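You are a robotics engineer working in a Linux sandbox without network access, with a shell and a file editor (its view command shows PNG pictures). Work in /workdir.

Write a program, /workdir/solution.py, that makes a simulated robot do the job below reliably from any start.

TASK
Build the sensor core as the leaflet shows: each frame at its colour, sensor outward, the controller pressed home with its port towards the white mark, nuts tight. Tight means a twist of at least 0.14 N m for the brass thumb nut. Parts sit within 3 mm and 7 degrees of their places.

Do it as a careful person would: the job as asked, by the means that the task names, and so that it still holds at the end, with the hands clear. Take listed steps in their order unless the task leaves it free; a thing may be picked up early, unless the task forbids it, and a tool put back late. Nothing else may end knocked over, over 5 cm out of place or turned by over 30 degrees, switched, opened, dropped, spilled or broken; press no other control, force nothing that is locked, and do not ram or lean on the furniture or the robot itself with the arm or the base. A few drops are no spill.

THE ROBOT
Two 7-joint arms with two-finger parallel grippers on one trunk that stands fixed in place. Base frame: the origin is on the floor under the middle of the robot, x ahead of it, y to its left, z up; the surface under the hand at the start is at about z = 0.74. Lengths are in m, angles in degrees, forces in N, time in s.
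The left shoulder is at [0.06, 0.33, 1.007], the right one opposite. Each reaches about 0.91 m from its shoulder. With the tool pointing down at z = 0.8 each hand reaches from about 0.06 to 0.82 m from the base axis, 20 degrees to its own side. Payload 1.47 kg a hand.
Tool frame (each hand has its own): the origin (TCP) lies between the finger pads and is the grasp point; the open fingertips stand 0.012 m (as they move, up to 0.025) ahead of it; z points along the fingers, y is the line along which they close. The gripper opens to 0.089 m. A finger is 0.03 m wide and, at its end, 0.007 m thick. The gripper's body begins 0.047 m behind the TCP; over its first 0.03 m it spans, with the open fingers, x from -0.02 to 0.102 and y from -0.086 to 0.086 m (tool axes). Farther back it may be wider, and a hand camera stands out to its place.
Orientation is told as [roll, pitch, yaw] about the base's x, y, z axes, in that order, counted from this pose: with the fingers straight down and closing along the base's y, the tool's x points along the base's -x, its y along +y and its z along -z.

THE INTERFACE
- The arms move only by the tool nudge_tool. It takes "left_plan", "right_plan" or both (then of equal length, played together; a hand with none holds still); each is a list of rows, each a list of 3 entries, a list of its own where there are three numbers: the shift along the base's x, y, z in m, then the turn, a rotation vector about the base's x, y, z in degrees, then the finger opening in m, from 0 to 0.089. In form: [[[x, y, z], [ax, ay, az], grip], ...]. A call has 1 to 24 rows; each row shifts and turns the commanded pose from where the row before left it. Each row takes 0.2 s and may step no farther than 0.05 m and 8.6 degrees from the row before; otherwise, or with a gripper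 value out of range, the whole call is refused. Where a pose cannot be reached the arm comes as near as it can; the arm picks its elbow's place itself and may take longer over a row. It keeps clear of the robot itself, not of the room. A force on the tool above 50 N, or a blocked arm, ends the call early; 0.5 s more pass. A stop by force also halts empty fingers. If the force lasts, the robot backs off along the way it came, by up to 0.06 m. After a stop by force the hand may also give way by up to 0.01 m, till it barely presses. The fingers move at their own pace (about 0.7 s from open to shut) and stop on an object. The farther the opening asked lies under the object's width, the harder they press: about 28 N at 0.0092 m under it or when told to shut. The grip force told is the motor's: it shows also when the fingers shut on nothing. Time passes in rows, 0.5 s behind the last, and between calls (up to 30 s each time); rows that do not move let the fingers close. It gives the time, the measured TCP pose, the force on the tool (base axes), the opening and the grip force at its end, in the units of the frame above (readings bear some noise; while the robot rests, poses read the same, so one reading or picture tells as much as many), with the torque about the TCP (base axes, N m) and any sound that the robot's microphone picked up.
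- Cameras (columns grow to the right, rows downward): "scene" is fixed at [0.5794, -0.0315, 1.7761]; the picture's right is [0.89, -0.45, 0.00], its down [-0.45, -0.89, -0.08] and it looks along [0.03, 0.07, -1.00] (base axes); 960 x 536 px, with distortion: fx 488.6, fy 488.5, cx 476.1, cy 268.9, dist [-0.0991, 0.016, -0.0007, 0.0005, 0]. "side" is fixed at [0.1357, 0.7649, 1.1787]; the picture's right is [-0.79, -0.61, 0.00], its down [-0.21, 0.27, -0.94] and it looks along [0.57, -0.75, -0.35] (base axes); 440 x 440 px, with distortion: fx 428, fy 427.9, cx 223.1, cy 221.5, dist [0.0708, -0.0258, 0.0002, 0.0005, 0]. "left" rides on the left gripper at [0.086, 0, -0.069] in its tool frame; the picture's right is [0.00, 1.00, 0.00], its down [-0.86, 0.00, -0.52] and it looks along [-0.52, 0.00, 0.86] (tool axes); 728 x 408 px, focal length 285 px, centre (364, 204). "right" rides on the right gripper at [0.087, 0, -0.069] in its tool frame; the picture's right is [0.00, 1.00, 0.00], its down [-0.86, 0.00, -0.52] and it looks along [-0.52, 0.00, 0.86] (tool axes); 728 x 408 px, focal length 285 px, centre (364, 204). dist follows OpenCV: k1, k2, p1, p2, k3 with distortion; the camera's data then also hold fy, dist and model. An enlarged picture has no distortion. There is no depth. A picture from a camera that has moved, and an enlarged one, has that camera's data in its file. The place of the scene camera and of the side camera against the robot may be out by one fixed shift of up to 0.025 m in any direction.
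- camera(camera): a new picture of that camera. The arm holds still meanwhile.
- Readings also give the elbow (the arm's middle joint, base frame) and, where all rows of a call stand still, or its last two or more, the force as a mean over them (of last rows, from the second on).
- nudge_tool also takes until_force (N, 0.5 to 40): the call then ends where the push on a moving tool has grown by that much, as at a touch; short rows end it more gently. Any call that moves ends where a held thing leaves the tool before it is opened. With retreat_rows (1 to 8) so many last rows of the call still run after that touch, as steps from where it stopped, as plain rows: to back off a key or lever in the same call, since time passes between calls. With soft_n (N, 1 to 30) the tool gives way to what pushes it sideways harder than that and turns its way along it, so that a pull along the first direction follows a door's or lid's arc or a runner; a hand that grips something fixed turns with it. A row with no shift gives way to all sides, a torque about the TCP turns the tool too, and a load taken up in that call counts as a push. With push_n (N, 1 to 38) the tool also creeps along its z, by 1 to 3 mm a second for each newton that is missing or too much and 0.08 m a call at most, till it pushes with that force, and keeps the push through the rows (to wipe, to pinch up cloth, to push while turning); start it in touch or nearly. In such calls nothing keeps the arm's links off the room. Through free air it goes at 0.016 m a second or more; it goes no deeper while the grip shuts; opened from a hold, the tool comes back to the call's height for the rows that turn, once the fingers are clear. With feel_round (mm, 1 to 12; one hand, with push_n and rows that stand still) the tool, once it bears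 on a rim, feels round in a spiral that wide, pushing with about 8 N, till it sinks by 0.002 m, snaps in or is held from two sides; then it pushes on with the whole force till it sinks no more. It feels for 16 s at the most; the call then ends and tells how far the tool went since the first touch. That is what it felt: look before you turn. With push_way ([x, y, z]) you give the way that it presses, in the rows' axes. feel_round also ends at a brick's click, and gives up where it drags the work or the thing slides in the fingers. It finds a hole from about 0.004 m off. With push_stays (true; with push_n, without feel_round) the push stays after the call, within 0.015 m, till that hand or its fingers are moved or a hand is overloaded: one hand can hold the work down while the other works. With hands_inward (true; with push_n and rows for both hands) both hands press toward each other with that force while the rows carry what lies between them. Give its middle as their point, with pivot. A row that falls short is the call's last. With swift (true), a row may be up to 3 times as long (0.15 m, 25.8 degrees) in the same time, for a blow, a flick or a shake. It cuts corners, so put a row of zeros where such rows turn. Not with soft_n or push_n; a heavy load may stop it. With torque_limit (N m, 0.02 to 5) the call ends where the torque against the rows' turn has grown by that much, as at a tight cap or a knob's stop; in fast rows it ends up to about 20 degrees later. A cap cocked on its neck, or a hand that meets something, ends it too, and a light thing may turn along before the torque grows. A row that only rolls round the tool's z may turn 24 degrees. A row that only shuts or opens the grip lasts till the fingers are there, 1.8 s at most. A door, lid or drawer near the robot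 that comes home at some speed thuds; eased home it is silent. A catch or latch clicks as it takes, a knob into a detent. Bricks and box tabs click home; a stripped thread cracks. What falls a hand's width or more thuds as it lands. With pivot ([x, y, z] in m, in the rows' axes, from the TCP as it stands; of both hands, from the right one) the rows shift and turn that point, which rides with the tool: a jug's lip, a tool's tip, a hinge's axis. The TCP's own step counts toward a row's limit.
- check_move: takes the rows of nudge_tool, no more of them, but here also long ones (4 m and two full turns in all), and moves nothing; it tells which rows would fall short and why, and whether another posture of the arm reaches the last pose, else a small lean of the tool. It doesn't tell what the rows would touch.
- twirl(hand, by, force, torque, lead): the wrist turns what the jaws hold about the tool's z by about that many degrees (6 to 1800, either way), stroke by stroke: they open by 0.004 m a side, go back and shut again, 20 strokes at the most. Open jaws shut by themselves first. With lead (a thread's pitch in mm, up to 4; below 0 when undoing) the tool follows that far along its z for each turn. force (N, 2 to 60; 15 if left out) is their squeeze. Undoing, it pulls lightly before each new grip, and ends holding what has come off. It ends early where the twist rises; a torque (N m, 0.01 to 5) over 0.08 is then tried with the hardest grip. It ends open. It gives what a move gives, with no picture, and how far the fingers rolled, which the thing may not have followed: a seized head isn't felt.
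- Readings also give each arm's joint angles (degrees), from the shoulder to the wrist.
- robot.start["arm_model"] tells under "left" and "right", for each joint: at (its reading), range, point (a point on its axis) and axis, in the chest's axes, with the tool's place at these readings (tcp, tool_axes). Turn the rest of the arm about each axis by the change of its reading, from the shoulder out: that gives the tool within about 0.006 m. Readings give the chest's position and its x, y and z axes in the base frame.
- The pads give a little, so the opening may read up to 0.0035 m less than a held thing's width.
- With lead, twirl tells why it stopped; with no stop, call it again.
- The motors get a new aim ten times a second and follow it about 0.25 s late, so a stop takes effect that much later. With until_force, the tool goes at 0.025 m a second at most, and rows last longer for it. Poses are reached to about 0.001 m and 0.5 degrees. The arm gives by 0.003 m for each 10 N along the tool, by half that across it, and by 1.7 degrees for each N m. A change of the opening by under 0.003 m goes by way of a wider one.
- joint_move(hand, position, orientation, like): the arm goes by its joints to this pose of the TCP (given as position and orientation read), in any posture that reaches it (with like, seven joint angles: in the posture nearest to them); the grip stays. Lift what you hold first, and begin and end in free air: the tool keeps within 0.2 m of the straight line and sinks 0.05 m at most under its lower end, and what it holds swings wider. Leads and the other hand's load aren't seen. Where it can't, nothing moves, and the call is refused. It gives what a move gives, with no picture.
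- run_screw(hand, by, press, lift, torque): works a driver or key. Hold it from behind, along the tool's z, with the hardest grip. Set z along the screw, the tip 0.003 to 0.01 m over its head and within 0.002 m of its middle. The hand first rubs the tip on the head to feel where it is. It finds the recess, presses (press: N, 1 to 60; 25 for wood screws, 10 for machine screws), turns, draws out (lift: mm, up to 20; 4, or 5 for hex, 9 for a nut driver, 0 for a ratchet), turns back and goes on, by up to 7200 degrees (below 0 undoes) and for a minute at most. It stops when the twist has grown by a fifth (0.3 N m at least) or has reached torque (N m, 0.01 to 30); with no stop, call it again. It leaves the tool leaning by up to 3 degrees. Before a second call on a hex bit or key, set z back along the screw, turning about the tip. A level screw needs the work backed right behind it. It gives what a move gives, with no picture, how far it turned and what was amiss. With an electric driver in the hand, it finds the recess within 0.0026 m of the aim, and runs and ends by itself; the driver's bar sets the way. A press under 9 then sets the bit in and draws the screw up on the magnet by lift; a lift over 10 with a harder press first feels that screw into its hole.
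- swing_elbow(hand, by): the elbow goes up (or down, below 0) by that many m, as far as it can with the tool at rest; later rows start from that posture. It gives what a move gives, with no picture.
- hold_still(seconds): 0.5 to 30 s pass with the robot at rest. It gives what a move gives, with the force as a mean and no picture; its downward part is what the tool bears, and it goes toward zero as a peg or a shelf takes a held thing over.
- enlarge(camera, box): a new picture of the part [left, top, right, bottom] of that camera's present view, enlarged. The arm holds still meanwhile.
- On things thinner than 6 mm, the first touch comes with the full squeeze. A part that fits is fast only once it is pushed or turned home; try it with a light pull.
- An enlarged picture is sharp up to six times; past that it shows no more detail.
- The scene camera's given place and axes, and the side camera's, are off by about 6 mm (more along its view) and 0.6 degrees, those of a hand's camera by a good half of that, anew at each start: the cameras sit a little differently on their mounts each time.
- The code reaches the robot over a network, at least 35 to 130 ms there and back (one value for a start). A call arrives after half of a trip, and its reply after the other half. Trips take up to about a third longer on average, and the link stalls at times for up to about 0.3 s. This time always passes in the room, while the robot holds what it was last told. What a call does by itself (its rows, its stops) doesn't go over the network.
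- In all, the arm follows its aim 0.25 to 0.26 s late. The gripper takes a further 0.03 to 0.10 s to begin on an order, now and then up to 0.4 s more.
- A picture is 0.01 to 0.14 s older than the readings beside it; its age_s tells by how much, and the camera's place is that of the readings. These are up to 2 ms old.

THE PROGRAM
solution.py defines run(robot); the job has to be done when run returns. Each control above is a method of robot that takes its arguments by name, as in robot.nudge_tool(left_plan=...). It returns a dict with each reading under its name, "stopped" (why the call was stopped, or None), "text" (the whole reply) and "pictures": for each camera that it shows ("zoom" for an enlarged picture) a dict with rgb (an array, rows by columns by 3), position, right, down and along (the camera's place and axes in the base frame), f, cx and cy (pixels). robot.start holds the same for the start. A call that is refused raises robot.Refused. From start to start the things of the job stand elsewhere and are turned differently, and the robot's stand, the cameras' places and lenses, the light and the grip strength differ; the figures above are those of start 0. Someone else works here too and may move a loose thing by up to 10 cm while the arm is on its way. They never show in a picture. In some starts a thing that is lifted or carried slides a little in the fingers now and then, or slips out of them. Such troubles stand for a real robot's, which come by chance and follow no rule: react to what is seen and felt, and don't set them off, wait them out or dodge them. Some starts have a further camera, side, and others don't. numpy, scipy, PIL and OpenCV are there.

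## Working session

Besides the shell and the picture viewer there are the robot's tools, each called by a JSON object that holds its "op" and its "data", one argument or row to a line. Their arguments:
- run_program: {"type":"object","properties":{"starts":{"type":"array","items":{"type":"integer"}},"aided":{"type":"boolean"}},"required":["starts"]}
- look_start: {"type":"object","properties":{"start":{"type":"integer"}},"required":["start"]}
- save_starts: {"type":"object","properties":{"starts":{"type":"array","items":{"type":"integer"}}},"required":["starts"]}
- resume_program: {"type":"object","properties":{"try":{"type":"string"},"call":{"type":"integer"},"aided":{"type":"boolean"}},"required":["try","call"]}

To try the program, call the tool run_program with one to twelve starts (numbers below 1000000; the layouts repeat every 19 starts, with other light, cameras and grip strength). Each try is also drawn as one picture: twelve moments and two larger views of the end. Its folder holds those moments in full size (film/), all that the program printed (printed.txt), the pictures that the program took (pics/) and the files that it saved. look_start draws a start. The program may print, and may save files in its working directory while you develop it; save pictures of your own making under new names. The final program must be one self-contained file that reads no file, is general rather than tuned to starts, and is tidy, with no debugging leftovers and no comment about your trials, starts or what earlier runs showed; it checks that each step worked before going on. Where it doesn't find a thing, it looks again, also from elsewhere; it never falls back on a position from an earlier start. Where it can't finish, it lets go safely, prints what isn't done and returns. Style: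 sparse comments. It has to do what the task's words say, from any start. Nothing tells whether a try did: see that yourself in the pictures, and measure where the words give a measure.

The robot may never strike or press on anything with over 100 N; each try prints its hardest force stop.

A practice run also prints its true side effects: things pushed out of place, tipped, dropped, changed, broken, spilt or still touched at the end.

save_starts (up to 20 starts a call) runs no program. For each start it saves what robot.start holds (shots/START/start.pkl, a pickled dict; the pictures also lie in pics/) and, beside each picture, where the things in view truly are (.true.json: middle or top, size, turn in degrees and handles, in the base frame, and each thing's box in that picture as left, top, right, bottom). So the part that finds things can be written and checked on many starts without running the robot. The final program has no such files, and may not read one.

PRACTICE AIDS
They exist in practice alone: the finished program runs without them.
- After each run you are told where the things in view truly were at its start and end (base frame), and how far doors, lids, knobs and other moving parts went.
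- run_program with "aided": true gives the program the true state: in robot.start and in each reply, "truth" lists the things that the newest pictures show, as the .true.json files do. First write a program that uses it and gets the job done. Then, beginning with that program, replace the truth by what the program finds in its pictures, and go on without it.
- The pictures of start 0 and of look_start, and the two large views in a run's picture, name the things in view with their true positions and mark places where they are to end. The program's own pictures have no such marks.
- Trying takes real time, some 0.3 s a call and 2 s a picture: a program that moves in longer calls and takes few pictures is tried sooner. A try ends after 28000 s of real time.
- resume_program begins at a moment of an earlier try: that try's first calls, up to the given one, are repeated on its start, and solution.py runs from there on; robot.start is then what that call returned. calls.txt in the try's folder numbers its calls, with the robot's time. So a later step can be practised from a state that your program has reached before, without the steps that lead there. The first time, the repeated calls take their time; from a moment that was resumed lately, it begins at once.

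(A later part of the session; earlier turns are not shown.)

View /workdir/v/a.png

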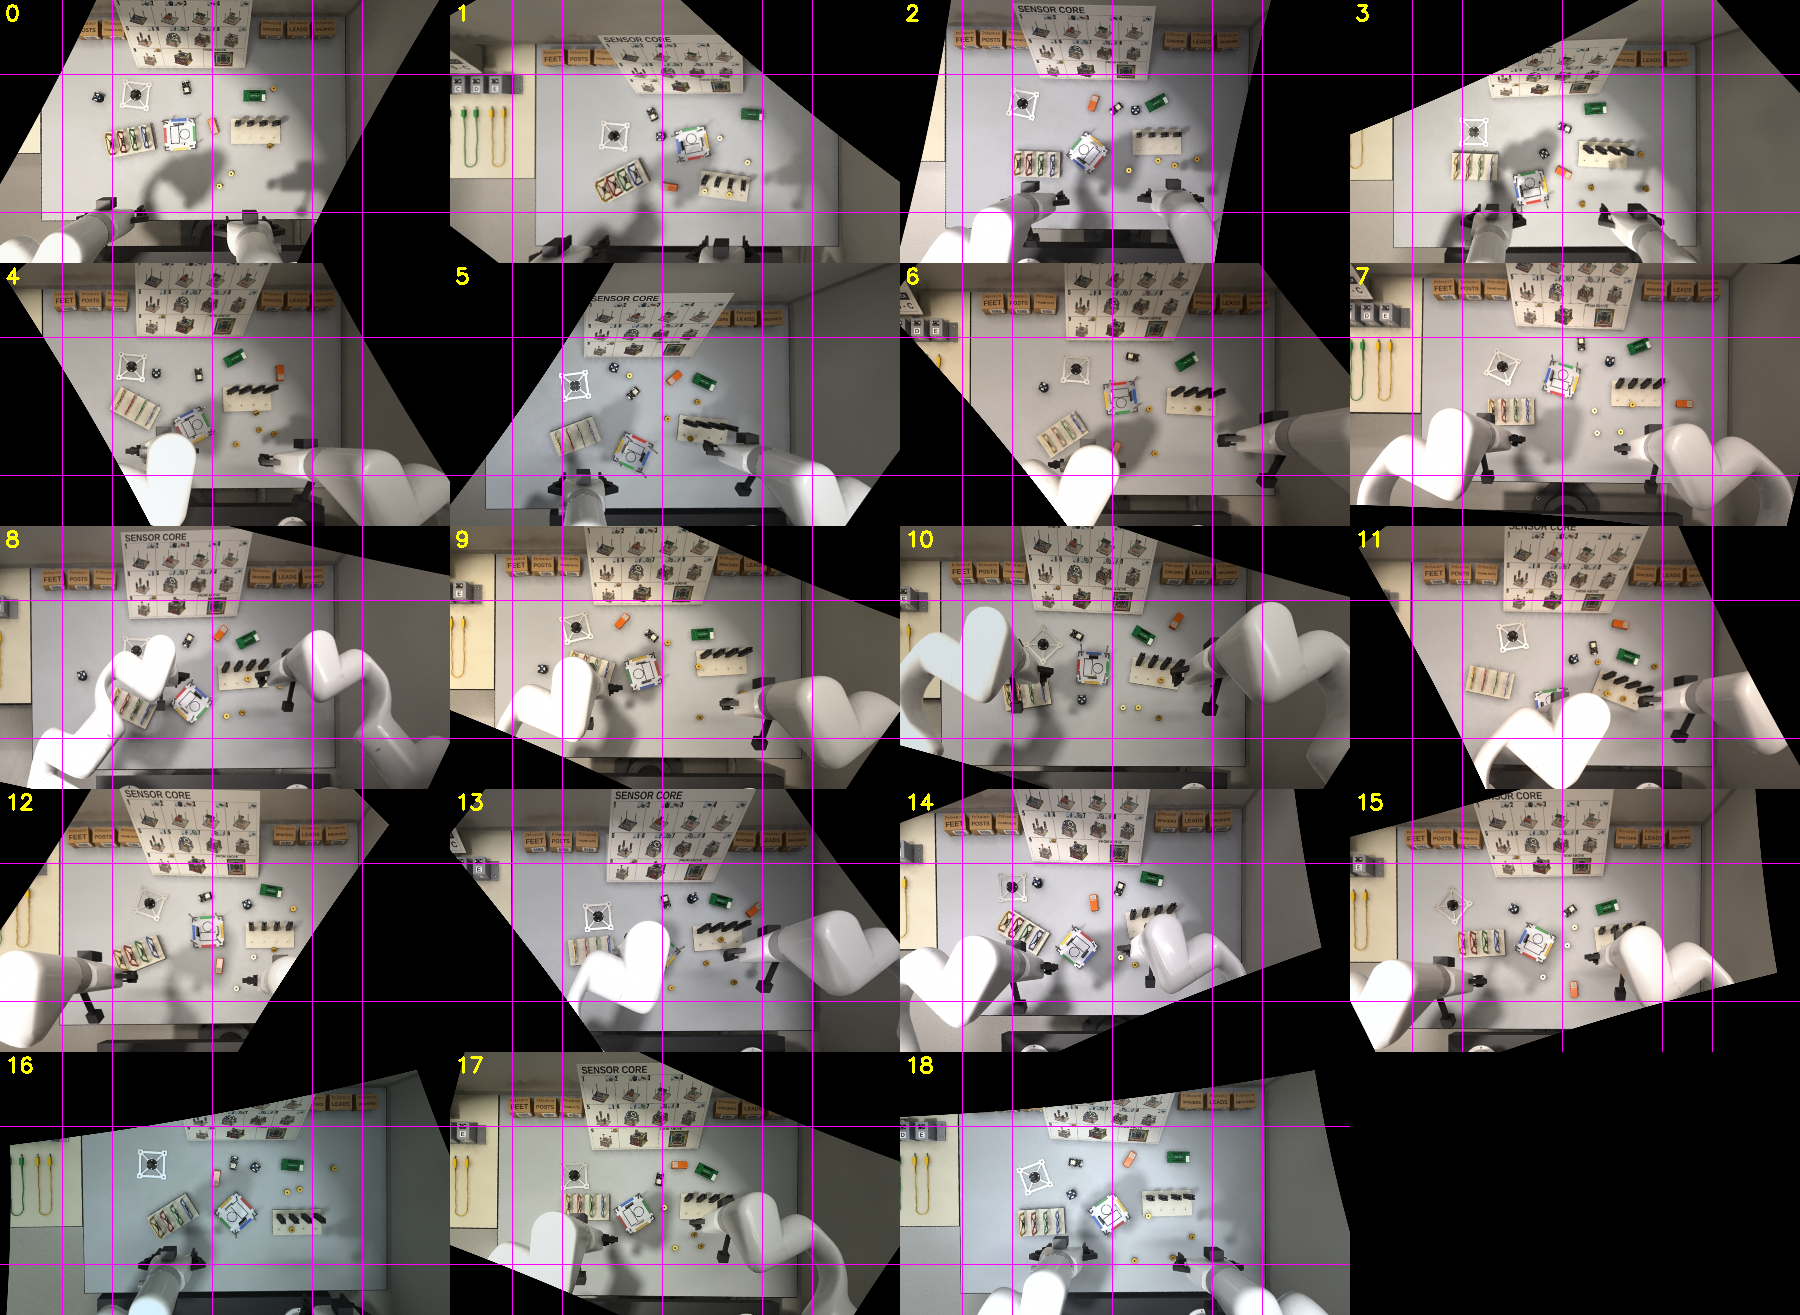

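```bash
cd /workdir && ls && wc -l src/*.py && cat src/a_geom.py
```

```text
cal0.py
calL3.pkl
calR3.pkl
calx.pkl
dev.py
lib0.py
meas.py
mont.py
mounts3.pkl
ortho.py
parts3.pkl
pics
r3.pkl
runs
shots
solution.py
src
start0
t1.py
t2.py
t3.py
v
  229 src/a_geom.py
  132 src/b_models.py
  187 src/c_vision.py
  548 total
"""Builds the sensor core: finds each part by its edges, picks it up and seats it."""
from functools import cached_property

import cv2
import numpy as np
from scipy.spatial.transform import Rotation

MM = 1e-3
TABLE = 0.74
EX, EY, EZ = np.eye(3)
DOWN = np.diag([-1.0, 1.0, -1.0])


class Trouble(Exception):
    """A step did not work."""


def note(*words):
    pass


# ---------------------------------------------------------------- geometry

def rot(vector):
    return Rotation.from_rotvec(np.asarray(vector, float), degrees=True).as_matrix()


def rotvec(R):
    return Rotation.from_matrix(R).as_rotvec(degrees=True)


def rz(angle):
    return rot(EZ * angle)


def pose(R=None, p=(0, 0, 0)):
    T = np.eye(4)
    if R is not None:
        T[:3, :3] = R
    T[:3, 3] = p
    return T


def at(x=0.0, y=0.0, z=0.0, yaw=0.0):
    """A pose from millimetres and a heading."""
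    return pose(rz(yaw), np.array([x, y, z]) * MM)


def inv(T):
    return pose(T[:3, :3].T, -T[:3, :3].T @ T[:3, 3])


def apply(T, points):
    return np.asarray(points) @ T[:3, :3].T + T[:3, 3]


def shifted(T, shift):
    return pose(T[:3, :3], T[:3, 3] + shift)


def lifted(T, height):
    return shifted(T, EZ * height)


def turned(T, vector, about):
    R = rot(vector)
    return pose(R @ T[:3, :3], about + R @ (T[:3, 3] - about))


def unit(v):
    return v / np.maximum(np.linalg.norm(v, axis=-1, keepdims=True), 1e-12)


def norm(v):
    return float(np.linalg.norm(v))


def wrap(angle, period=360.0):
    return (angle + period / 2) % period - period / 2


def heading(v):
    return float(np.degrees(np.arctan2(v[1], v[0])))


def towards(angle):
    return rz(angle)[:, 0]


def between(a, b):
    return float(np.degrees(np.arccos(np.clip(unit(a) @ unit(b), -1, 1))))


def rect(x0, x1, y0, y1, radius=0.0):
    if not radius:
        return np.array([[x0, y0], [x1, y0], [x1, y1], [x0, y1]], float)
    centres = rect(x0 + radius, x1 - radius, y0 + radius, y1 - radius)
    return np.array([c + radius * towards(180 + 90 * k + a)[:2]
                     for k, c in enumerate(centres) for a in (0, 30, 60, 90)])


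def circle(x, y, radius):
    n = int(np.clip(radius * 3, 12, 48))
    return np.array([(x, y) + radius / np.cos(np.pi / n) * towards(360 * k / n)[:2] for k in range(n)])


def quarters(points):
    return [np.asarray(points, float) @ rz(90 * k)[:2, :2].T for k in range(4)]


def sides(polygon):
    return zip(polygon, np.roll(polygon, -1, 0))


class Shape:
    """The edges that show in a picture and the convex solids that hide or block, built in mm."""

    def __init__(self, step=2.0):
        self.step, self.rows, self.solids = step, [], []

    def edge(self, a, b, face, other=None, smooth=False):
        a, b = np.array(a, float), np.array(b, float)
        count = max(1, int(norm(b - a) / self.step + 0.37))
        for k in range(count):
            point = (a + (b - a) * (k + 0.5) / count) * MM
            self.rows.append([*point, *unit(b - a), *face, *(face if other is None else other), smooth])

    def paint(self, polygon, z, face=EZ, closed=True):
        for a, b in list(sides(polygon))[:None if closed else -1]:
            self.edge([*a, z], [*b, z], face)

    def walls(self, polygon, z0, z1, rims="oo", hole=False, closed=True):
        """Edges of an anticlockwise outline drawn out from z0 to z1.

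        The lower and the upper rim each count always (a), only as the outline (o) or never (-).
        """
        along = unit(np.roll(polygon, -1, 0) - polygon)
        out = np.c_[along[:, 1], -along[:, 0], np.zeros(len(polygon))] * (-1 if hole else 1)
        for k, (a, b) in enumerate(list(sides(polygon))[:None if closed else -1]):
            for kind, z, face in zip(rims, (z0, z1), (-EZ, EZ)):
                if kind != "-":
                    self.edge([*a, z], [*b, z], face, out[k], kind == "o")
            if not hole and z1 - z0 > 4:
                self.edge([*a, z0], [*a, z1], out[k - 1], out[k], True)

    def rolled(self, x, y, radius, z, up):
        """Outlines of the four rounded edges round a box's top or bottom."""
        for k, (reach, half) in enumerate(((x, y), (y, x)) * 2):
            R = rz(90 * k)
            for a in range(0, 91, 15):
                point, first, second = (rot(-EY * up * b)[:, 0] for b in (a, max(a - 7.5, 0), min(a + 7.5, 90)))
                middle = [reach, 0, z] + radius * point
                self.edge(R @ (middle - EY * half), R @ (middle + EY * half), R @ first, R @ second, True)

    def solid(self, polygon, z0, z1):
        polygon = polygon[::max(1, len(polygon) // 12)]
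        along = unit(np.roll(polygon, -1, 0) - polygon)
        out = np.c_[along[:, 1], -along[:, 0], np.zeros(len(polygon))]
        limits = np.r_[(out[:, :2] * polygon).sum(1), z1, -z0]
        corners = np.array([[*p, z] for p in polygon for z in (z0, z1)])
        self.solids.append((np.vstack([out, EZ, -EZ]), limits * MM, corners * MM))

    def prism(self, polygon, z0, z1, rims="oo"):
        self.walls(polygon, z0, z1, rims)
        self.solid(polygon, z0, z1)

    @cached_property
    def table(self):
        return np.array(self.rows)

    @cached_property
    def corners(self):
        return np.vstack([s[2] for s in self.solids])

    @cached_property
    def middle(self):
        return (self.corners.min(0) + self.corners.max(0)) / 2

    @cached_property
    def radius(self):
        return np.linalg.norm(self.corners - self.middle, axis=1).max()

    @cached_property
    def skin(self):
        """Points over the solids' surfaces."""
        points = []
        for _, _, corners in self.solids:
            low, high = corners[::2], corners[1::2]
            ring = np.vstack([np.linspace(a, b, int(norm(b - a) / 0.004) + 1, endpoint=False)
                              for a, b in sides(low)])
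            height = high[0, 2] - low[0, 2]
            points += [ring + EZ * h for h in np.linspace(0, height, int(height / 0.005) + 2)]
            core = (ring[::2] + ring.mean(0)) / 2
            points += [core, core + EZ * height]
        return np.vstack(points)

    def hides(self, points, eye, margin):
        hidden = np.zeros(len(points), bool)
        for normals, limits, _ in self.solids:
            room = limits + margin - points @ normals.T
            rate = (eye - points) @ normals.T
            t = room / np.where(np.abs(rate) < 1e-9, 1e-9, rate)
            enter = np.where(rate <= -1e-9, t, 0).max(1)
            leave = np.where(rate > -1e-9, t, 1).min(1)
            hidden |= np.maximum(enter, 0) < leave
        return hidden

    def gap(self, points):
        """About how far the nearest of the points is from the solids."""
        return min((points @ normals.T - limits).max(1).min() for normals, limits, _ in self.solids)

    def seen(self, T, eye, hiders=(), most=700):
        """Edge points in sight from the eye, with their directions, in the base frame."""
        rows = self.table
        local = apply(inv(T), eye)
        ray = unit(local - rows[:, :3])
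        first, second = (ray * rows[:, 6:9]).sum(1) > 0.02, (ray * rows[:, 9:12]).sum(1) > 0.02
        keep = np.where(rows[:, 12] > 0, first ^ second, first | second)
        rows = rows[keep & (np.abs((ray * rows[:, 3:6]).sum(1)) < 0.96)]
        if len(rows) > most:
            rows = rows[np.linspace(0, len(rows) - 1, most).astype(int)]
        rows = rows[~self.hides(rows[:, :3], local, -0.25 * MM)]
        points, along = apply(T, rows[:, :3]), rows[:, 3:6] @ T[:3, :3].T
        for shape, where in hiders:
            back = inv(where)
            free = ~shape.hides(apply(back, points), apply(back, eye), 0.3 * MM)
            points, along = points[free], along[free]
        return points, along
```

```bash
cd /workdir && cat src/b_models.py src/c_vision.py dev.py lib0.py
```

```text
# ---------------------------------------------------------------- the parts, in mm

def base_shape(plate=8.5, inner=51.3, half=29.9, rim=61.4, rod=47., rr=2.8, rt=3., tip=106., wall=3.3, px=32.2, py=14.7, pxo=35., pyo=17., pc=-19., ring=18.25, ringo=20.3, rc=19.5, s0=35.1, s1=41.9, sy=17.9, sz=40.3, pin=38.5, piny=11., pinr=1.9, pinz=46., br=56.6, be=40.1, bz=12.5):
    s = Shape(2.5)
    s.solid(rect(-62, 62, -62, 62), 0, plate - 0.2)
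    for strip in quarters([[rim - 1.5, half], [inner, half], [inner, -half], [rim - 1.5, -half]]):
        s.paint(strip, plate, closed=False)
    for x, y in quarters([rod, rod]):
        s.prism(circle(x, y, rr), plate, 93, "--")
        s.prism(circle(x, y, rt), 94, tip - 2, "--")
    s.walls(rect(-px, px, pc - py, pc + py), plate, plate + wall, hole=True)
    s.walls(np.array([[-pxo, pc], [-pxo, pc - pyo], [pxo, pc - pyo], [pxo, pc]]), plate, plate + wall, closed=False)
    s.walls(circle(0, rc, ring), plate, plate + wall, hole=True)
    s.walls(circle(0, rc, ringo), plate, plate + wall)
    s.prism(rect(s0, s1, -sy, sy), plate, sz, "-a")
    s.prism(rect(-s1, -s0, -sy, sy), plate, sz, "-a")
    s.prism(circle(pin, piny, pinr), sz, pinz, "--")
    s.prism(circle(-pin, 0, pinr), sz, pinz, "--")
    for bracket in quarters([[be, rim - 1], [be, br], [br, br], [br, be], [rim - 1, be]]):
        s.walls(bracket, plate, min(bz, plate + 3.99), closed=False)
    return s


def battery_shape(l=31.2, w=13.7, h=16.3, r=2.7, a=7.5, b=26.6, c=10.7):
    s = Shape()
    s.prism(rect(-l, l, -w, w, r + .5), r, h - r, "--")
    s.solid(rect(-l + r, l - r, -w + r, w - r), 0, h)
    s.rolled(l - r, w - r, r, h - r, 1)
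    s.rolled(l - r, w - r, r, r, -1)
    s.paint(rect(a, b, -c, c), h)
    return s


def motor_shape(r=17.4, h=18., pcb=24.2, ex=11.9, ey=11.5, er=4.7, c0=7.3, c1=13.1, cy=5.05, cz=27.6, sy=9.6, sr=3.2):
    s = Shape(1.5)
    s.prism(circle(0, 0, r), 0, h)
    s.solid(rect(-12.5, 12.5, -12.5, 12.5), pcb - 1.6, pcb)
    for i in (-1, 1):
        s.prism(rect(*sorted((i * c0, i * c1)), -cy, cy), pcb, cz, "-a")
        s.paint(circle(0, i * sy, sr), pcb + 0.5)
        for j in (-1, 1):
            way = heading((i, j))
            s.paint(np.array([(i * ex, j * ey) + er * towards(way + a)[:2] for a in range(-90, 91, 20)]),
                    pcb, closed=False)
            s.solid(circle(i * ex, j * ey, er - 0.1), pcb - 1.6, pcb)
    return s


def deck_shape(l=43., w=22., hx=38.6, hy=11., hr=2.35, m0=28.3, m1=42.3, n0=-20.4, n1=5.6, sl=20.0, si=11., so=14.5, sz=10.1):
    s = Shape()
    s.prism(rect(-l, l, -w, w, 2), 0, 1.6, "-a")
    s.paint(circle(hx, hy, hr), 1.6)
    s.paint(circle(-hx, 0, hr), 1.6)
    s.paint(np.array([[m1, n1], [m0, n1], [m0, n0], [m1, n0]]), 1.6, closed=False)
    s.prism(rect(-sl, sl, si, so), 1.6, sz)
    s.prism(rect(-sl, sl, -so, -si), 1.6, sz)
    return s


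def controller_shape(l=25.9, w=14.55, h=9.6, a=-18.5, b=-1.15, c=7.85, sz=3.1, hx=23.2, hy=11.85, hr=1.4, u0=20.4, u1=26.4, uy=3.9, uz=2.6):
    s = Shape(1.5)
    s.prism(rect(-l, l, -w, w, 2), h - 1.6, h)
    s.prism(rect(a, b, -c, c), h, h + sz, "-a")
    s.prism(rect(u0, u1, -uy, uy), h, h + uz, "-a")
    for i in (-1, 1):
        s.solid(rect(-19, 19, i * 12.7 - 1.2, i * 12.7 + 1.2), 0, h - 1.6)
        for j in (-1, 1):
            s.paint(circle(i * hx, j * hy, hr), h)
    return s


def post_shape(w=8.9, h=84., slot=1.5, root=4.9, bore=3.3):
    s = Shape(1.2)
    s.solid(rect(-w, w, -w, w), 0, h)
    for z, face in ((h, EZ), (0, -EZ)):
        s.paint(circle(0, 0, bore), z, face)
        for notch in quarters([[w, -slot], [root, -slot], [root, slot], [w, slot]]):
            s.paint(notch, z, face, closed=False)
        for k in range(4):
            R = rz(90 * k)
            for i in (-1, 1):
                s.edge(R @ [w, i * (slot + 0.3), z], R @ [w, i * (w - 0.8), z], face, R @ EX)
    s.step = 3.5
    s.walls(rect(-w, w, -w, w, 0.8), 0, h, "--")
    return s


def frame_shape(w=41.5, cut=26.5, t=1.0, bar=33.2, px=14.9, py=11.9, bx=12.7, by=8.7, bz=2.7, sp=3.65):
    """Lies in the xy plane, its top towards y and its sensor towards z."""
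    s = Shape(2.5)
    outline = np.vstack(quarters([[w, -cut], [w, cut]]))
    s.walls(outline, -t, t, "aa")
    for block in quarters(rect(bar, w, -cut, cut)) + quarters([[w, cut], [cut, w], [cut - 1, bar], [bar, cut - 1]]):
        s.solid(block, -t, t)
    s.solid(rect(-px, px, -py, py), -t, t)
    for z, face in ((t, EZ), (-t, -EZ)):
        for line in quarters([[bar, -22], [bar, 22]]):
            s.paint(line, z, face, closed=False)
        for line in quarters([[16 + sp, 16], [24 + sp, 24]]) + quarters([[16, 16 + sp], [24, 24 + sp]]):
            s.paint(line, z, face, closed=False)
        for i in (-1, 1):
            s.edge([i * px, -10, z], [i * px, 10, z], face)
            s.edge([-9, i * py, z], [9, i * py, z], face)
    s.step = 1.5
    s.prism(rect(-bx, bx, -by, by, 2.5), t, bz, "-a")
    return s


def top_shape(t=3.0, o=56.9, pad=37., bo=51.5, bi=42.7, hole=47., hr=3.55, ring=23.5, fl=21.8, fz=5.8, hub=11.0, hz=29.1, sp=3.7):
    s = Shape(2.5)
    for k in range(4):
        R = rz(90 * k)
        for a, b in (((bo, -34), (bo, 34)), ((bi, -32), (bi, 32)), ((o, pad + 2), (o, o - 2)),
                     ((o - 2, o), (pad + 2, o)), ((19 + sp, 19), (34 + sp, 34)), ((19, 19 + sp), (34, 34 + sp))):
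            s.edge(R @ [*a, t], R @ [*b, t], EZ)
    for x, y in quarters([hole, hole]):
        s.paint(circle(x, y, hr), t)
    for block in quarters(rect(bi, bo, -pad, pad)) + quarters(rect(pad, o, pad, o)):
        s.solid(block, 0, t)
    s.prism(circle(0, 0, fl), t, fz)
    s.prism(circle(0, 0, hub), fz, hz, "-o")
    return s


def nut_shape(r=11., h=12.6, bore=3.8, c=0.6):
    s = Shape(1.5)
    s.prism(circle(0, 0, r), c, h - c)
    s.paint(circle(0, 0, bore), h)
    s.paint(circle(0, 0, bore), 0, -EZ)
    return s


# ---------------------------------------------------------------- seeing

def sample(image, u):
    u = np.ascontiguousarray(u - 0.5, np.float32)
    return cv2.remap(image, u.reshape(-1, u.shape[-2], 2), None, cv2.INTER_LINEAR,
                     borderMode=cv2.BORDER_REPLICATE).reshape(*u.shape[:-1], -1)


def tones(rgb):
    """Lightness and two colour opponents on a log scale, so that shade leaves the colours be."""
    r, g, b = np.moveaxis(np.log(rgb.astype(np.float32) + 16), -1, 0)
    return np.stack([(r + g + b) / 3, r - g, (r + g) / 2 - b], -1)


def slopes(image, blur):
    image = cv2.GaussianBlur(image, (0, 0), blur)
    return [cv2.Sobel(image, cv2.CV_32F, *order, scale=1 / 8) for order in ((1, 0), (0, 1))]


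class View:
    """A picture with its camera's pose; hiders are the shapes known to stand in the way."""

    def __init__(self, picture, camera, hiders=()):
        self.rgb, self.f = picture["rgb"], picture["f"]
        self.centre = np.array([picture["cx"], picture["cy"]])
        self.size = np.array(self.rgb.shape[1::-1])
        self.camera, self.hiders, self.levels = camera, list(hiders), {}

    @property
    def eye(self):
        return self.camera[:3, 3]

    @cached_property
    def tones(self):
        return tones(self.rgb)

    @cached_property
    def slopes(self):
        return slopes(self.tones, 0.9)

    def project(self, points):
        local = (points - self.eye) @ self.camera[:3, :3]
        return self.centre + self.f * local[..., :2] / np.maximum(local[..., 2:], 1e-3)

    def inside(self, u, border=4):
        return ((u > border) & (u < self.size - border)).all(-1)

    def colour(self, points):
        return np.median(sample(self.tones, self.project(points)[None])[0], 0)

    def outline(self, shape, T, hiders=(), most=700):
        """Visible edge points, their pixels and normals, and the pixels' motion per metre."""
        points, along = shape.seen(T, self.eye, [*self.hiders, *hiders], most)
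        u = self.project(points)
        keep = self.inside(u)
        points, along, u = points[keep], along[keep], u[keep]
        motion = np.stack([self.project(points + e * 1e-5) - u for e in np.eye(3)], -1) * 1e5
        tangent = unit(np.einsum("nij,nj->ni", motion, along))
        return points, u, np.c_[-tangent[:, 1], tangent[:, 0]], motion

    def match(self, shape, T, reach, hiders=()):
        """For each edge point: its place, its normal, the offset to the picture's edge and a weight."""
        points, u, normal, motion = self.outline(shape, T, hiders)
        if len(points) < 3:
            return np.zeros((0, 3)), np.zeros((0, 3)), np.zeros(0), np.zeros(0)
        pull = np.einsum("ni,nij->nj", normal, motion)
        scale = np.linalg.norm(pull, axis=1)
        span = max(reach * np.median(scale), 1.5)
        steps = np.arange(-np.ceil(span) - 1, np.ceil(span) + 1.1, 0.5)
        tangent = np.c_[normal[:, 1], -normal[:, 0]]
        spots = (u[:, None, None] + steps[:, None] * normal[:, None, None]
                 + np.array([-1.5, 0, 1.5])[:, None, None] * tangent[:, None, None])
        across = sum(sample(g, spots).mean(1) * normal[:, k, None, None] for k, g in enumerate(self.slopes))
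        aside = sum(sample(g, spots[:, 1]) * tangent[:, k, None, None] for k, g in enumerate(self.slopes))
        strength = np.linalg.norm(across, axis=-1)
        left, here, right = strength[:, :-2], strength[:, 1:-1], strength[:, 2:]
        peak = (here >= left) & (here > right) & (here > 1.7 * np.linalg.norm(aside, axis=-1)[:, 1:-1])
        merit = peak * np.sqrt(here) * np.exp(-(steps[1:-1] / span) ** 2)
        pick = np.arange(len(u)), merit.argmax(1)
        bend = np.minimum(left[pick] - 2 * here[pick] + right[pick], -1e-9)
        offset = steps[1:-1][pick[1]] + 0.25 * np.clip((left[pick] - right[pick]) / bend, -1, 1)
        weight = peak[pick] * here[pick] ** 2 / (here[pick] ** 2 + 0.025 ** 2)
        return points, pull / scale[:, None], offset / scale, weight

    def grain(self, shrink):
        """Edge directions as doubled angles, in a picture made smaller."""
        shrink = 1.25 ** max(0, round(np.log(shrink) / np.log(1.25)))
        if shrink not in self.levels:
            small = cv2.resize(self.tones, None, fx=1 / shrink, fy=1 / shrink, interpolation=cv2.INTER_AREA)
            gx, gy = slopes(small, 0.7)
            xx, xy, yy = (gx * gx).sum(-1), (gx * gy).sum(-1), (gy * gy).sum(-1)
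            field = np.stack([xx - yy, 2 * xy], -1) / (xx + yy + 0.04 ** 2)[..., None]
            self.levels[shrink] = cv2.GaussianBlur(field, (0, 0), 0.6)
        return self.levels[shrink], shrink


def sweep(shape, poses, views, shifts, step, hiders=(), keep=4):
    """The best few of all the poses under all the shifts, with their scores."""
    scores = np.zeros((len(poses), len(shifts)))
    for k, T in enumerate(poses):
        count = 0
        for view in views:
            points, u, normal, motion = view.outline(shape, T, hiders, 220)
            if len(points) < 3:
                continue
            field, shrink = view.grain(0.8 * step * view.f / norm(apply(T, shape.middle) - view.eye))
            spots = (u + (shifts @ motion.reshape(-1, 3).T).reshape(len(shifts), -1, 2)) / shrink
            doubled = np.c_[normal[:, 0] ** 2 - normal[:, 1] ** 2, 2 * normal[:, 0] * normal[:, 1]]
            scores[k] += sample(field, spots).reshape(len(shifts), -1) @ doubled.ravel()
            count += len(points)
        scores[k] /= count + 10
    found = []
    for index in np.argsort(-scores, axis=None)[:60 * keep]:
        k, j = divmod(index, len(shifts))
        T = shifted(poses[k], shifts[j])
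        if all(np.abs(apply(T, shape.corners) - apply(other, shape.corners)).max() > 3 * step for _, other in found):
            found.append((scores[k, j], T))
            if len(found) == keep:
                break
    return found


def grid(span, step, first=EX, second=EY):
    line = np.arange(-round(span / step), round(span / step) + 1) * step
    return np.array([a * first + b * second for a in line for b in line if np.hypot(a, b) <= span * 1.1])


def robust_solve(J, offset, weight, reach, stiffness, drift):
    """One weighted least-squares step, held back by a prior from which the estimate is `drift` away."""
    x = np.zeros(J.shape[1])
    for _ in range(5):
        w = weight / (1 + ((offset - J @ x) / max(0.35 * reach, 0.12 * MM)) ** 2) / (0.5 * MM) ** 2
        x = np.linalg.solve((J.T * w) @ J + np.diag(stiffness), (J.T * w) @ offset - stiffness * drift)
    return x


def twist_rows(points, normals, about, axes):
    return np.c_[normals @ axes, np.radians(np.cross(points - about, normals)) @ axes]


def twisted(T, x, about, axes):
    return shifted(turned(T, axes @ x[3:], about), axes @ x[:3])


def agreement(shape, T, views, hiders=()):
    """The share of the shape's visible edges that the pictures show where they should be."""
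    hits = count = 0
    for view in views:
        _, _, offset, weight = view.match(shape, T, 0.5 * MM, hiders)
        pixel = norm(apply(T, shape.middle) - view.eye) / view.f
        hits += (weight * np.exp(-(offset / max(0.4 * MM, 1.3 * pixel)) ** 2)).sum()
        count += len(weight)
    return hits / (count + 5)


def fit(shape, T, views, play, axes=np.eye(3), about=None, hiders=(), reaches=(1.6, 1.0, 0.6, 0.4)):
    """Pulls a pose onto the pictures' edges; play is its spread in mm and degrees along the axes."""
    about = apply(T, shape.middle) if about is None else about
    stiffness = 1 / (np.array(play, float) * [MM, MM, MM, 1, 1, 1]) ** 2
    x, now = np.zeros(6), T
    for reach in np.array(reaches) * MM:
        points, normals, offset, weight = map(np.concatenate, zip(*(v.match(shape, now, reach, hiders) for v in views)))
        J = twist_rows(points, normals, about + axes @ x[:3], axes)
        x = x + robust_solve(J, offset, weight, reach, stiffness, x)
        now = twisted(T, x, about, axes)
    return agreement(shape, now, views, hiders), now


def calibrate(shape, T, views, reaches=(2.5, 1.5, 1.0, 0.6, 0.4, 0.4)):
    """Finds the hand camera's offset on its mount from several views of one level thing."""
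    stiffness = 1 / np.array([0.02, 0.02, 0.002, 0.03, 0.03, 10, 0.005, 0.005, 0.005, 0.6, 0.6, 0.6]) ** 2
    given, about = [v.camera for v in views], apply(T, shape.middle)
    x, now = np.zeros(12), T
    for reach in np.array(reaches) * MM:
        rows = []
        for view in views:
            points, normals, offset, weight = view.match(shape, now, reach)
            rows.append(np.c_[twist_rows(points, normals, about, np.eye(3)),
                              -twist_rows(points, normals, view.eye, view.camera[:3, :3]), offset, weight])
        rows = np.vstack(rows)
        x = x + robust_solve(rows[:, :12], rows[:, 12], rows[:, 13], reach, stiffness, x)
        now, mount = twisted(T, x[:6], about, np.eye(3)), pose(rot(x[9:]), x[6:9])
        for view, camera in zip(views, given):
            view.camera = camera @ mount
    return mount, now

import glob,pickle,inspect,time
for f in sorted(glob.glob('/workdir/src/[a-y]_*.py')): exec(compile(open(f).read(),f,'exec'))
np.set_printoptions(suppress=True,linewidth=170,precision=3)
def given(pic,off=0):
    u,_,vt=np.linalg.svd(np.array([pic['right'],pic['down'],pic['along']]).T)
    return pose(u@vt,np.array(pic['position'])-off)
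def draw(view,items,crop=True,scale=1,hiders=(),size=None):
    im=(255*(view.rgb[...,::-1]/255.)**.7).astype(np.uint8);us=[]
    for sh,T in items:
        _,u,n,_=view.outline(sh,T,hiders);us.append(u)
    U=np.vstack(us) if us else np.zeros((0,2))
    x0=y0=0
    if crop and len(U):
        x0,y0=np.maximum(U.min(0)-25,0).astype(int);x1,y1=(U.max(0)+25).astype(int);im=im[y0:y1,x0:x1]
    if size: scale=min(size[0]/im.shape[1],size[1]/im.shape[0])
    im=cv2.resize(im,None,fx=scale,fy=scale,interpolation=cv2.INTER_CUBIC)
    for p in U: cv2.circle(im,tuple((((p-[x0,y0])*scale-.5)*16).astype(int)),16,(255,0,255),-1,cv2.LINE_AA,4)
    return im
def tile(ims,out,cols):
    h=max(i.shape[0] for i in ims);w=max(i.shape[1] for i in ims)
    M=np.zeros((((len(ims)+cols-1)//cols)*h,cols*w,3),np.uint8)
    for k,i in enumerate(ims): M[(k//cols)*h:(k//cols)*h+i.shape[0],(k%cols)*w:(k%cols)*w+i.shape[1]]=i
    cv2.imwrite(out,M)
def show(T): return f"{np.round(T[:3,3]*1e3,2)} yaw {heading(T[:3,0]):.2f} z {np.round(T[:3,2],3)}"
def dims(builder,sets,free,reaches=(1.2,.8,.5,.4,.3),**fixed):
    """sets: list of [T,views,play]; fits named dimensions"""
    par={k:v.default for k,v in inspect.signature(builder).parameters.items()};par.update(fixed);p0=dict(par)
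    for reach in np.array(reaches)*MM:
        sh=builder(**par);D=[(builder(**{**par,k:par[k]+1e-4}).table[:,:3]-sh.table[:,:3])/1e-4 for k in free]
        rows=[];ns=len(sets)
        for i,(T,views,play) in enumerate(sets):
            for v in views:
                P,N,o,w=v.match(sh,T,reach);loc=apply(inv(T),P)
                ix=((loc[:,None]-sh.table[None,:,:3])**2).sum(-1).argmin(1)
                J=np.zeros((len(P),6*ns));J[:,6*i:6*i+6]=twist_rows(P,N,T[:3,3],np.eye(3))
                rows.append(np.c_[J,np.array([((d[ix]@T[:3,:3].T)*N).sum(1) for d in D]).T,o,w])
        rows=np.vstack(rows)
        st=np.r_[np.concatenate([1/(np.array(s[2],float)*[MM,MM,MM,1,1,1])**2 for s in sets]),np.ones(len(free))*.25]
        x=robust_solve(rows[:,:-2],rows[:,-2],rows[:,-1],reach,st,np.r_[np.zeros(6*ns),[par[k]-p0[k] for k in free]])
        for i,s in enumerate(sets): s[0]=twisted(s[0],x[6*i:6*i+6],s[0][:3,3],np.eye(3))
        for k,d in zip(free,x[6*ns:]): par[k]+=d
    print(builder.__name__,{k:round(float(par[k]),2) for k in free})
    return builder(**par),par
import numpy as np, pickle, cv2
from scipy.spatial.transform import Rotation as Rot
R0=np.diag([-1.,1,-1])
def rpy(r,p,y): return Rot.from_euler('xyz',[r,p,y],degrees=True).as_matrix()@R0
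class Arm:
    def __init__(s,robot,name,st):
        s.r=robot;s.n=name;s.st=st;s.grip=st['last'][name+'_finger_gap']
        s.grip=min(s.grip,0.089)
    def pose(s):
        l=s.st['last'];return np.array(l[s.n+'_position']),rpy(*l[s.n+'_orientation'])
    def call(s,rows,**k):
        r=s.r.nudge_tool(**{s.n+'_plan':rows},**k);s.st['last']=r;return r
    def go(s,p=None,R=None,grip=None,step=0.04,rstep=8,**k):
        p0,Ra=s.pose()
        p=p0 if p is None else np.array(p,float);R=Ra if R is None else R
        if grip is not None:s.grip=grip
        d=p-p0;w=Rot.from_matrix(R@Ra.T).as_rotvec(degrees=True)
        n=int(max(1,np.ceil(np.linalg.norm(d)/step),np.ceil(np.linalg.norm(w)/rstep)))
        rows=[[(d/n).tolist(),(w/n).tolist(),s.grip]]*n
        while rows:
            r=s.call(rows[:24],**k);rows=rows[24:]
            if r['stopped']:break
        p1,R1=s.pose()
        print(s.n,'go',np.round(p,4),'err',np.round((p1-p)*1000,1),np.round(Rot.from_matrix(R1@R.T).as_rotvec(degrees=True),1),'F',r[s.n+'_ft_force'],'gap',r[s.n+'_finger_gap'],r['stopped'],'t',r['time'],list(r.get('pictures',{})))
        return r
CAMP=np.array([0.0865,0,-0.069])
def look(arm,X,yaw,dist,half,pitch=0,beta=15,extra=()):
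    R=Rot.from_euler('z',yaw,degrees=True).as_matrix()@rpy(0,pitch,0)
    b=np.radians(beta);d=np.array([-np.sin(b),0,np.cos(b)])
    p=np.array(X)-R@(CAMP+d*dist)
    turn(arm,p,yaw,R)
    arm.st['last']=r=arm.r.hold_still(seconds=0.5)
    return shot(arm,X,half)
def turn(arm,p,yaw,R):
    y0=getattr(arm,'yaw',0);p0,Ra=arm.pose()
    if abs(yaw-y0)>150:
        arm.go((p+p0)/2,rpy(0,0,(yaw+y0)/2),step=0.03)
    arm.yaw=yaw;arm.go(p,R,step=0.03)
def shot(arm,X,half):
    p,R=arm.pose();d=R.T@(np.array(X)-p)-CAMP
    z=d@[-.5165,0,.8563];u=364+285.1*d[1]/z;v=204+285.1*(d@[-.8563,0,-.5165])/z;w=half/z*285
    box=[int(max(0,u-w*1.78)),int(max(0,v-w)),int(min(728,u+w*1.78)),int(min(408,v+w))]
    r=arm.r.enlarge(camera=arm.n,box=box)
    l=arm.st['last']
    arm.st.setdefault('log',[]).append(dict(pic=r['pictures']['zoom'],arm=arm.n,p=p,R=R,j=l[arm.n+'_joint angles'],gap=l[arm.n+'_finger_gap'],X=X))
    return r
```

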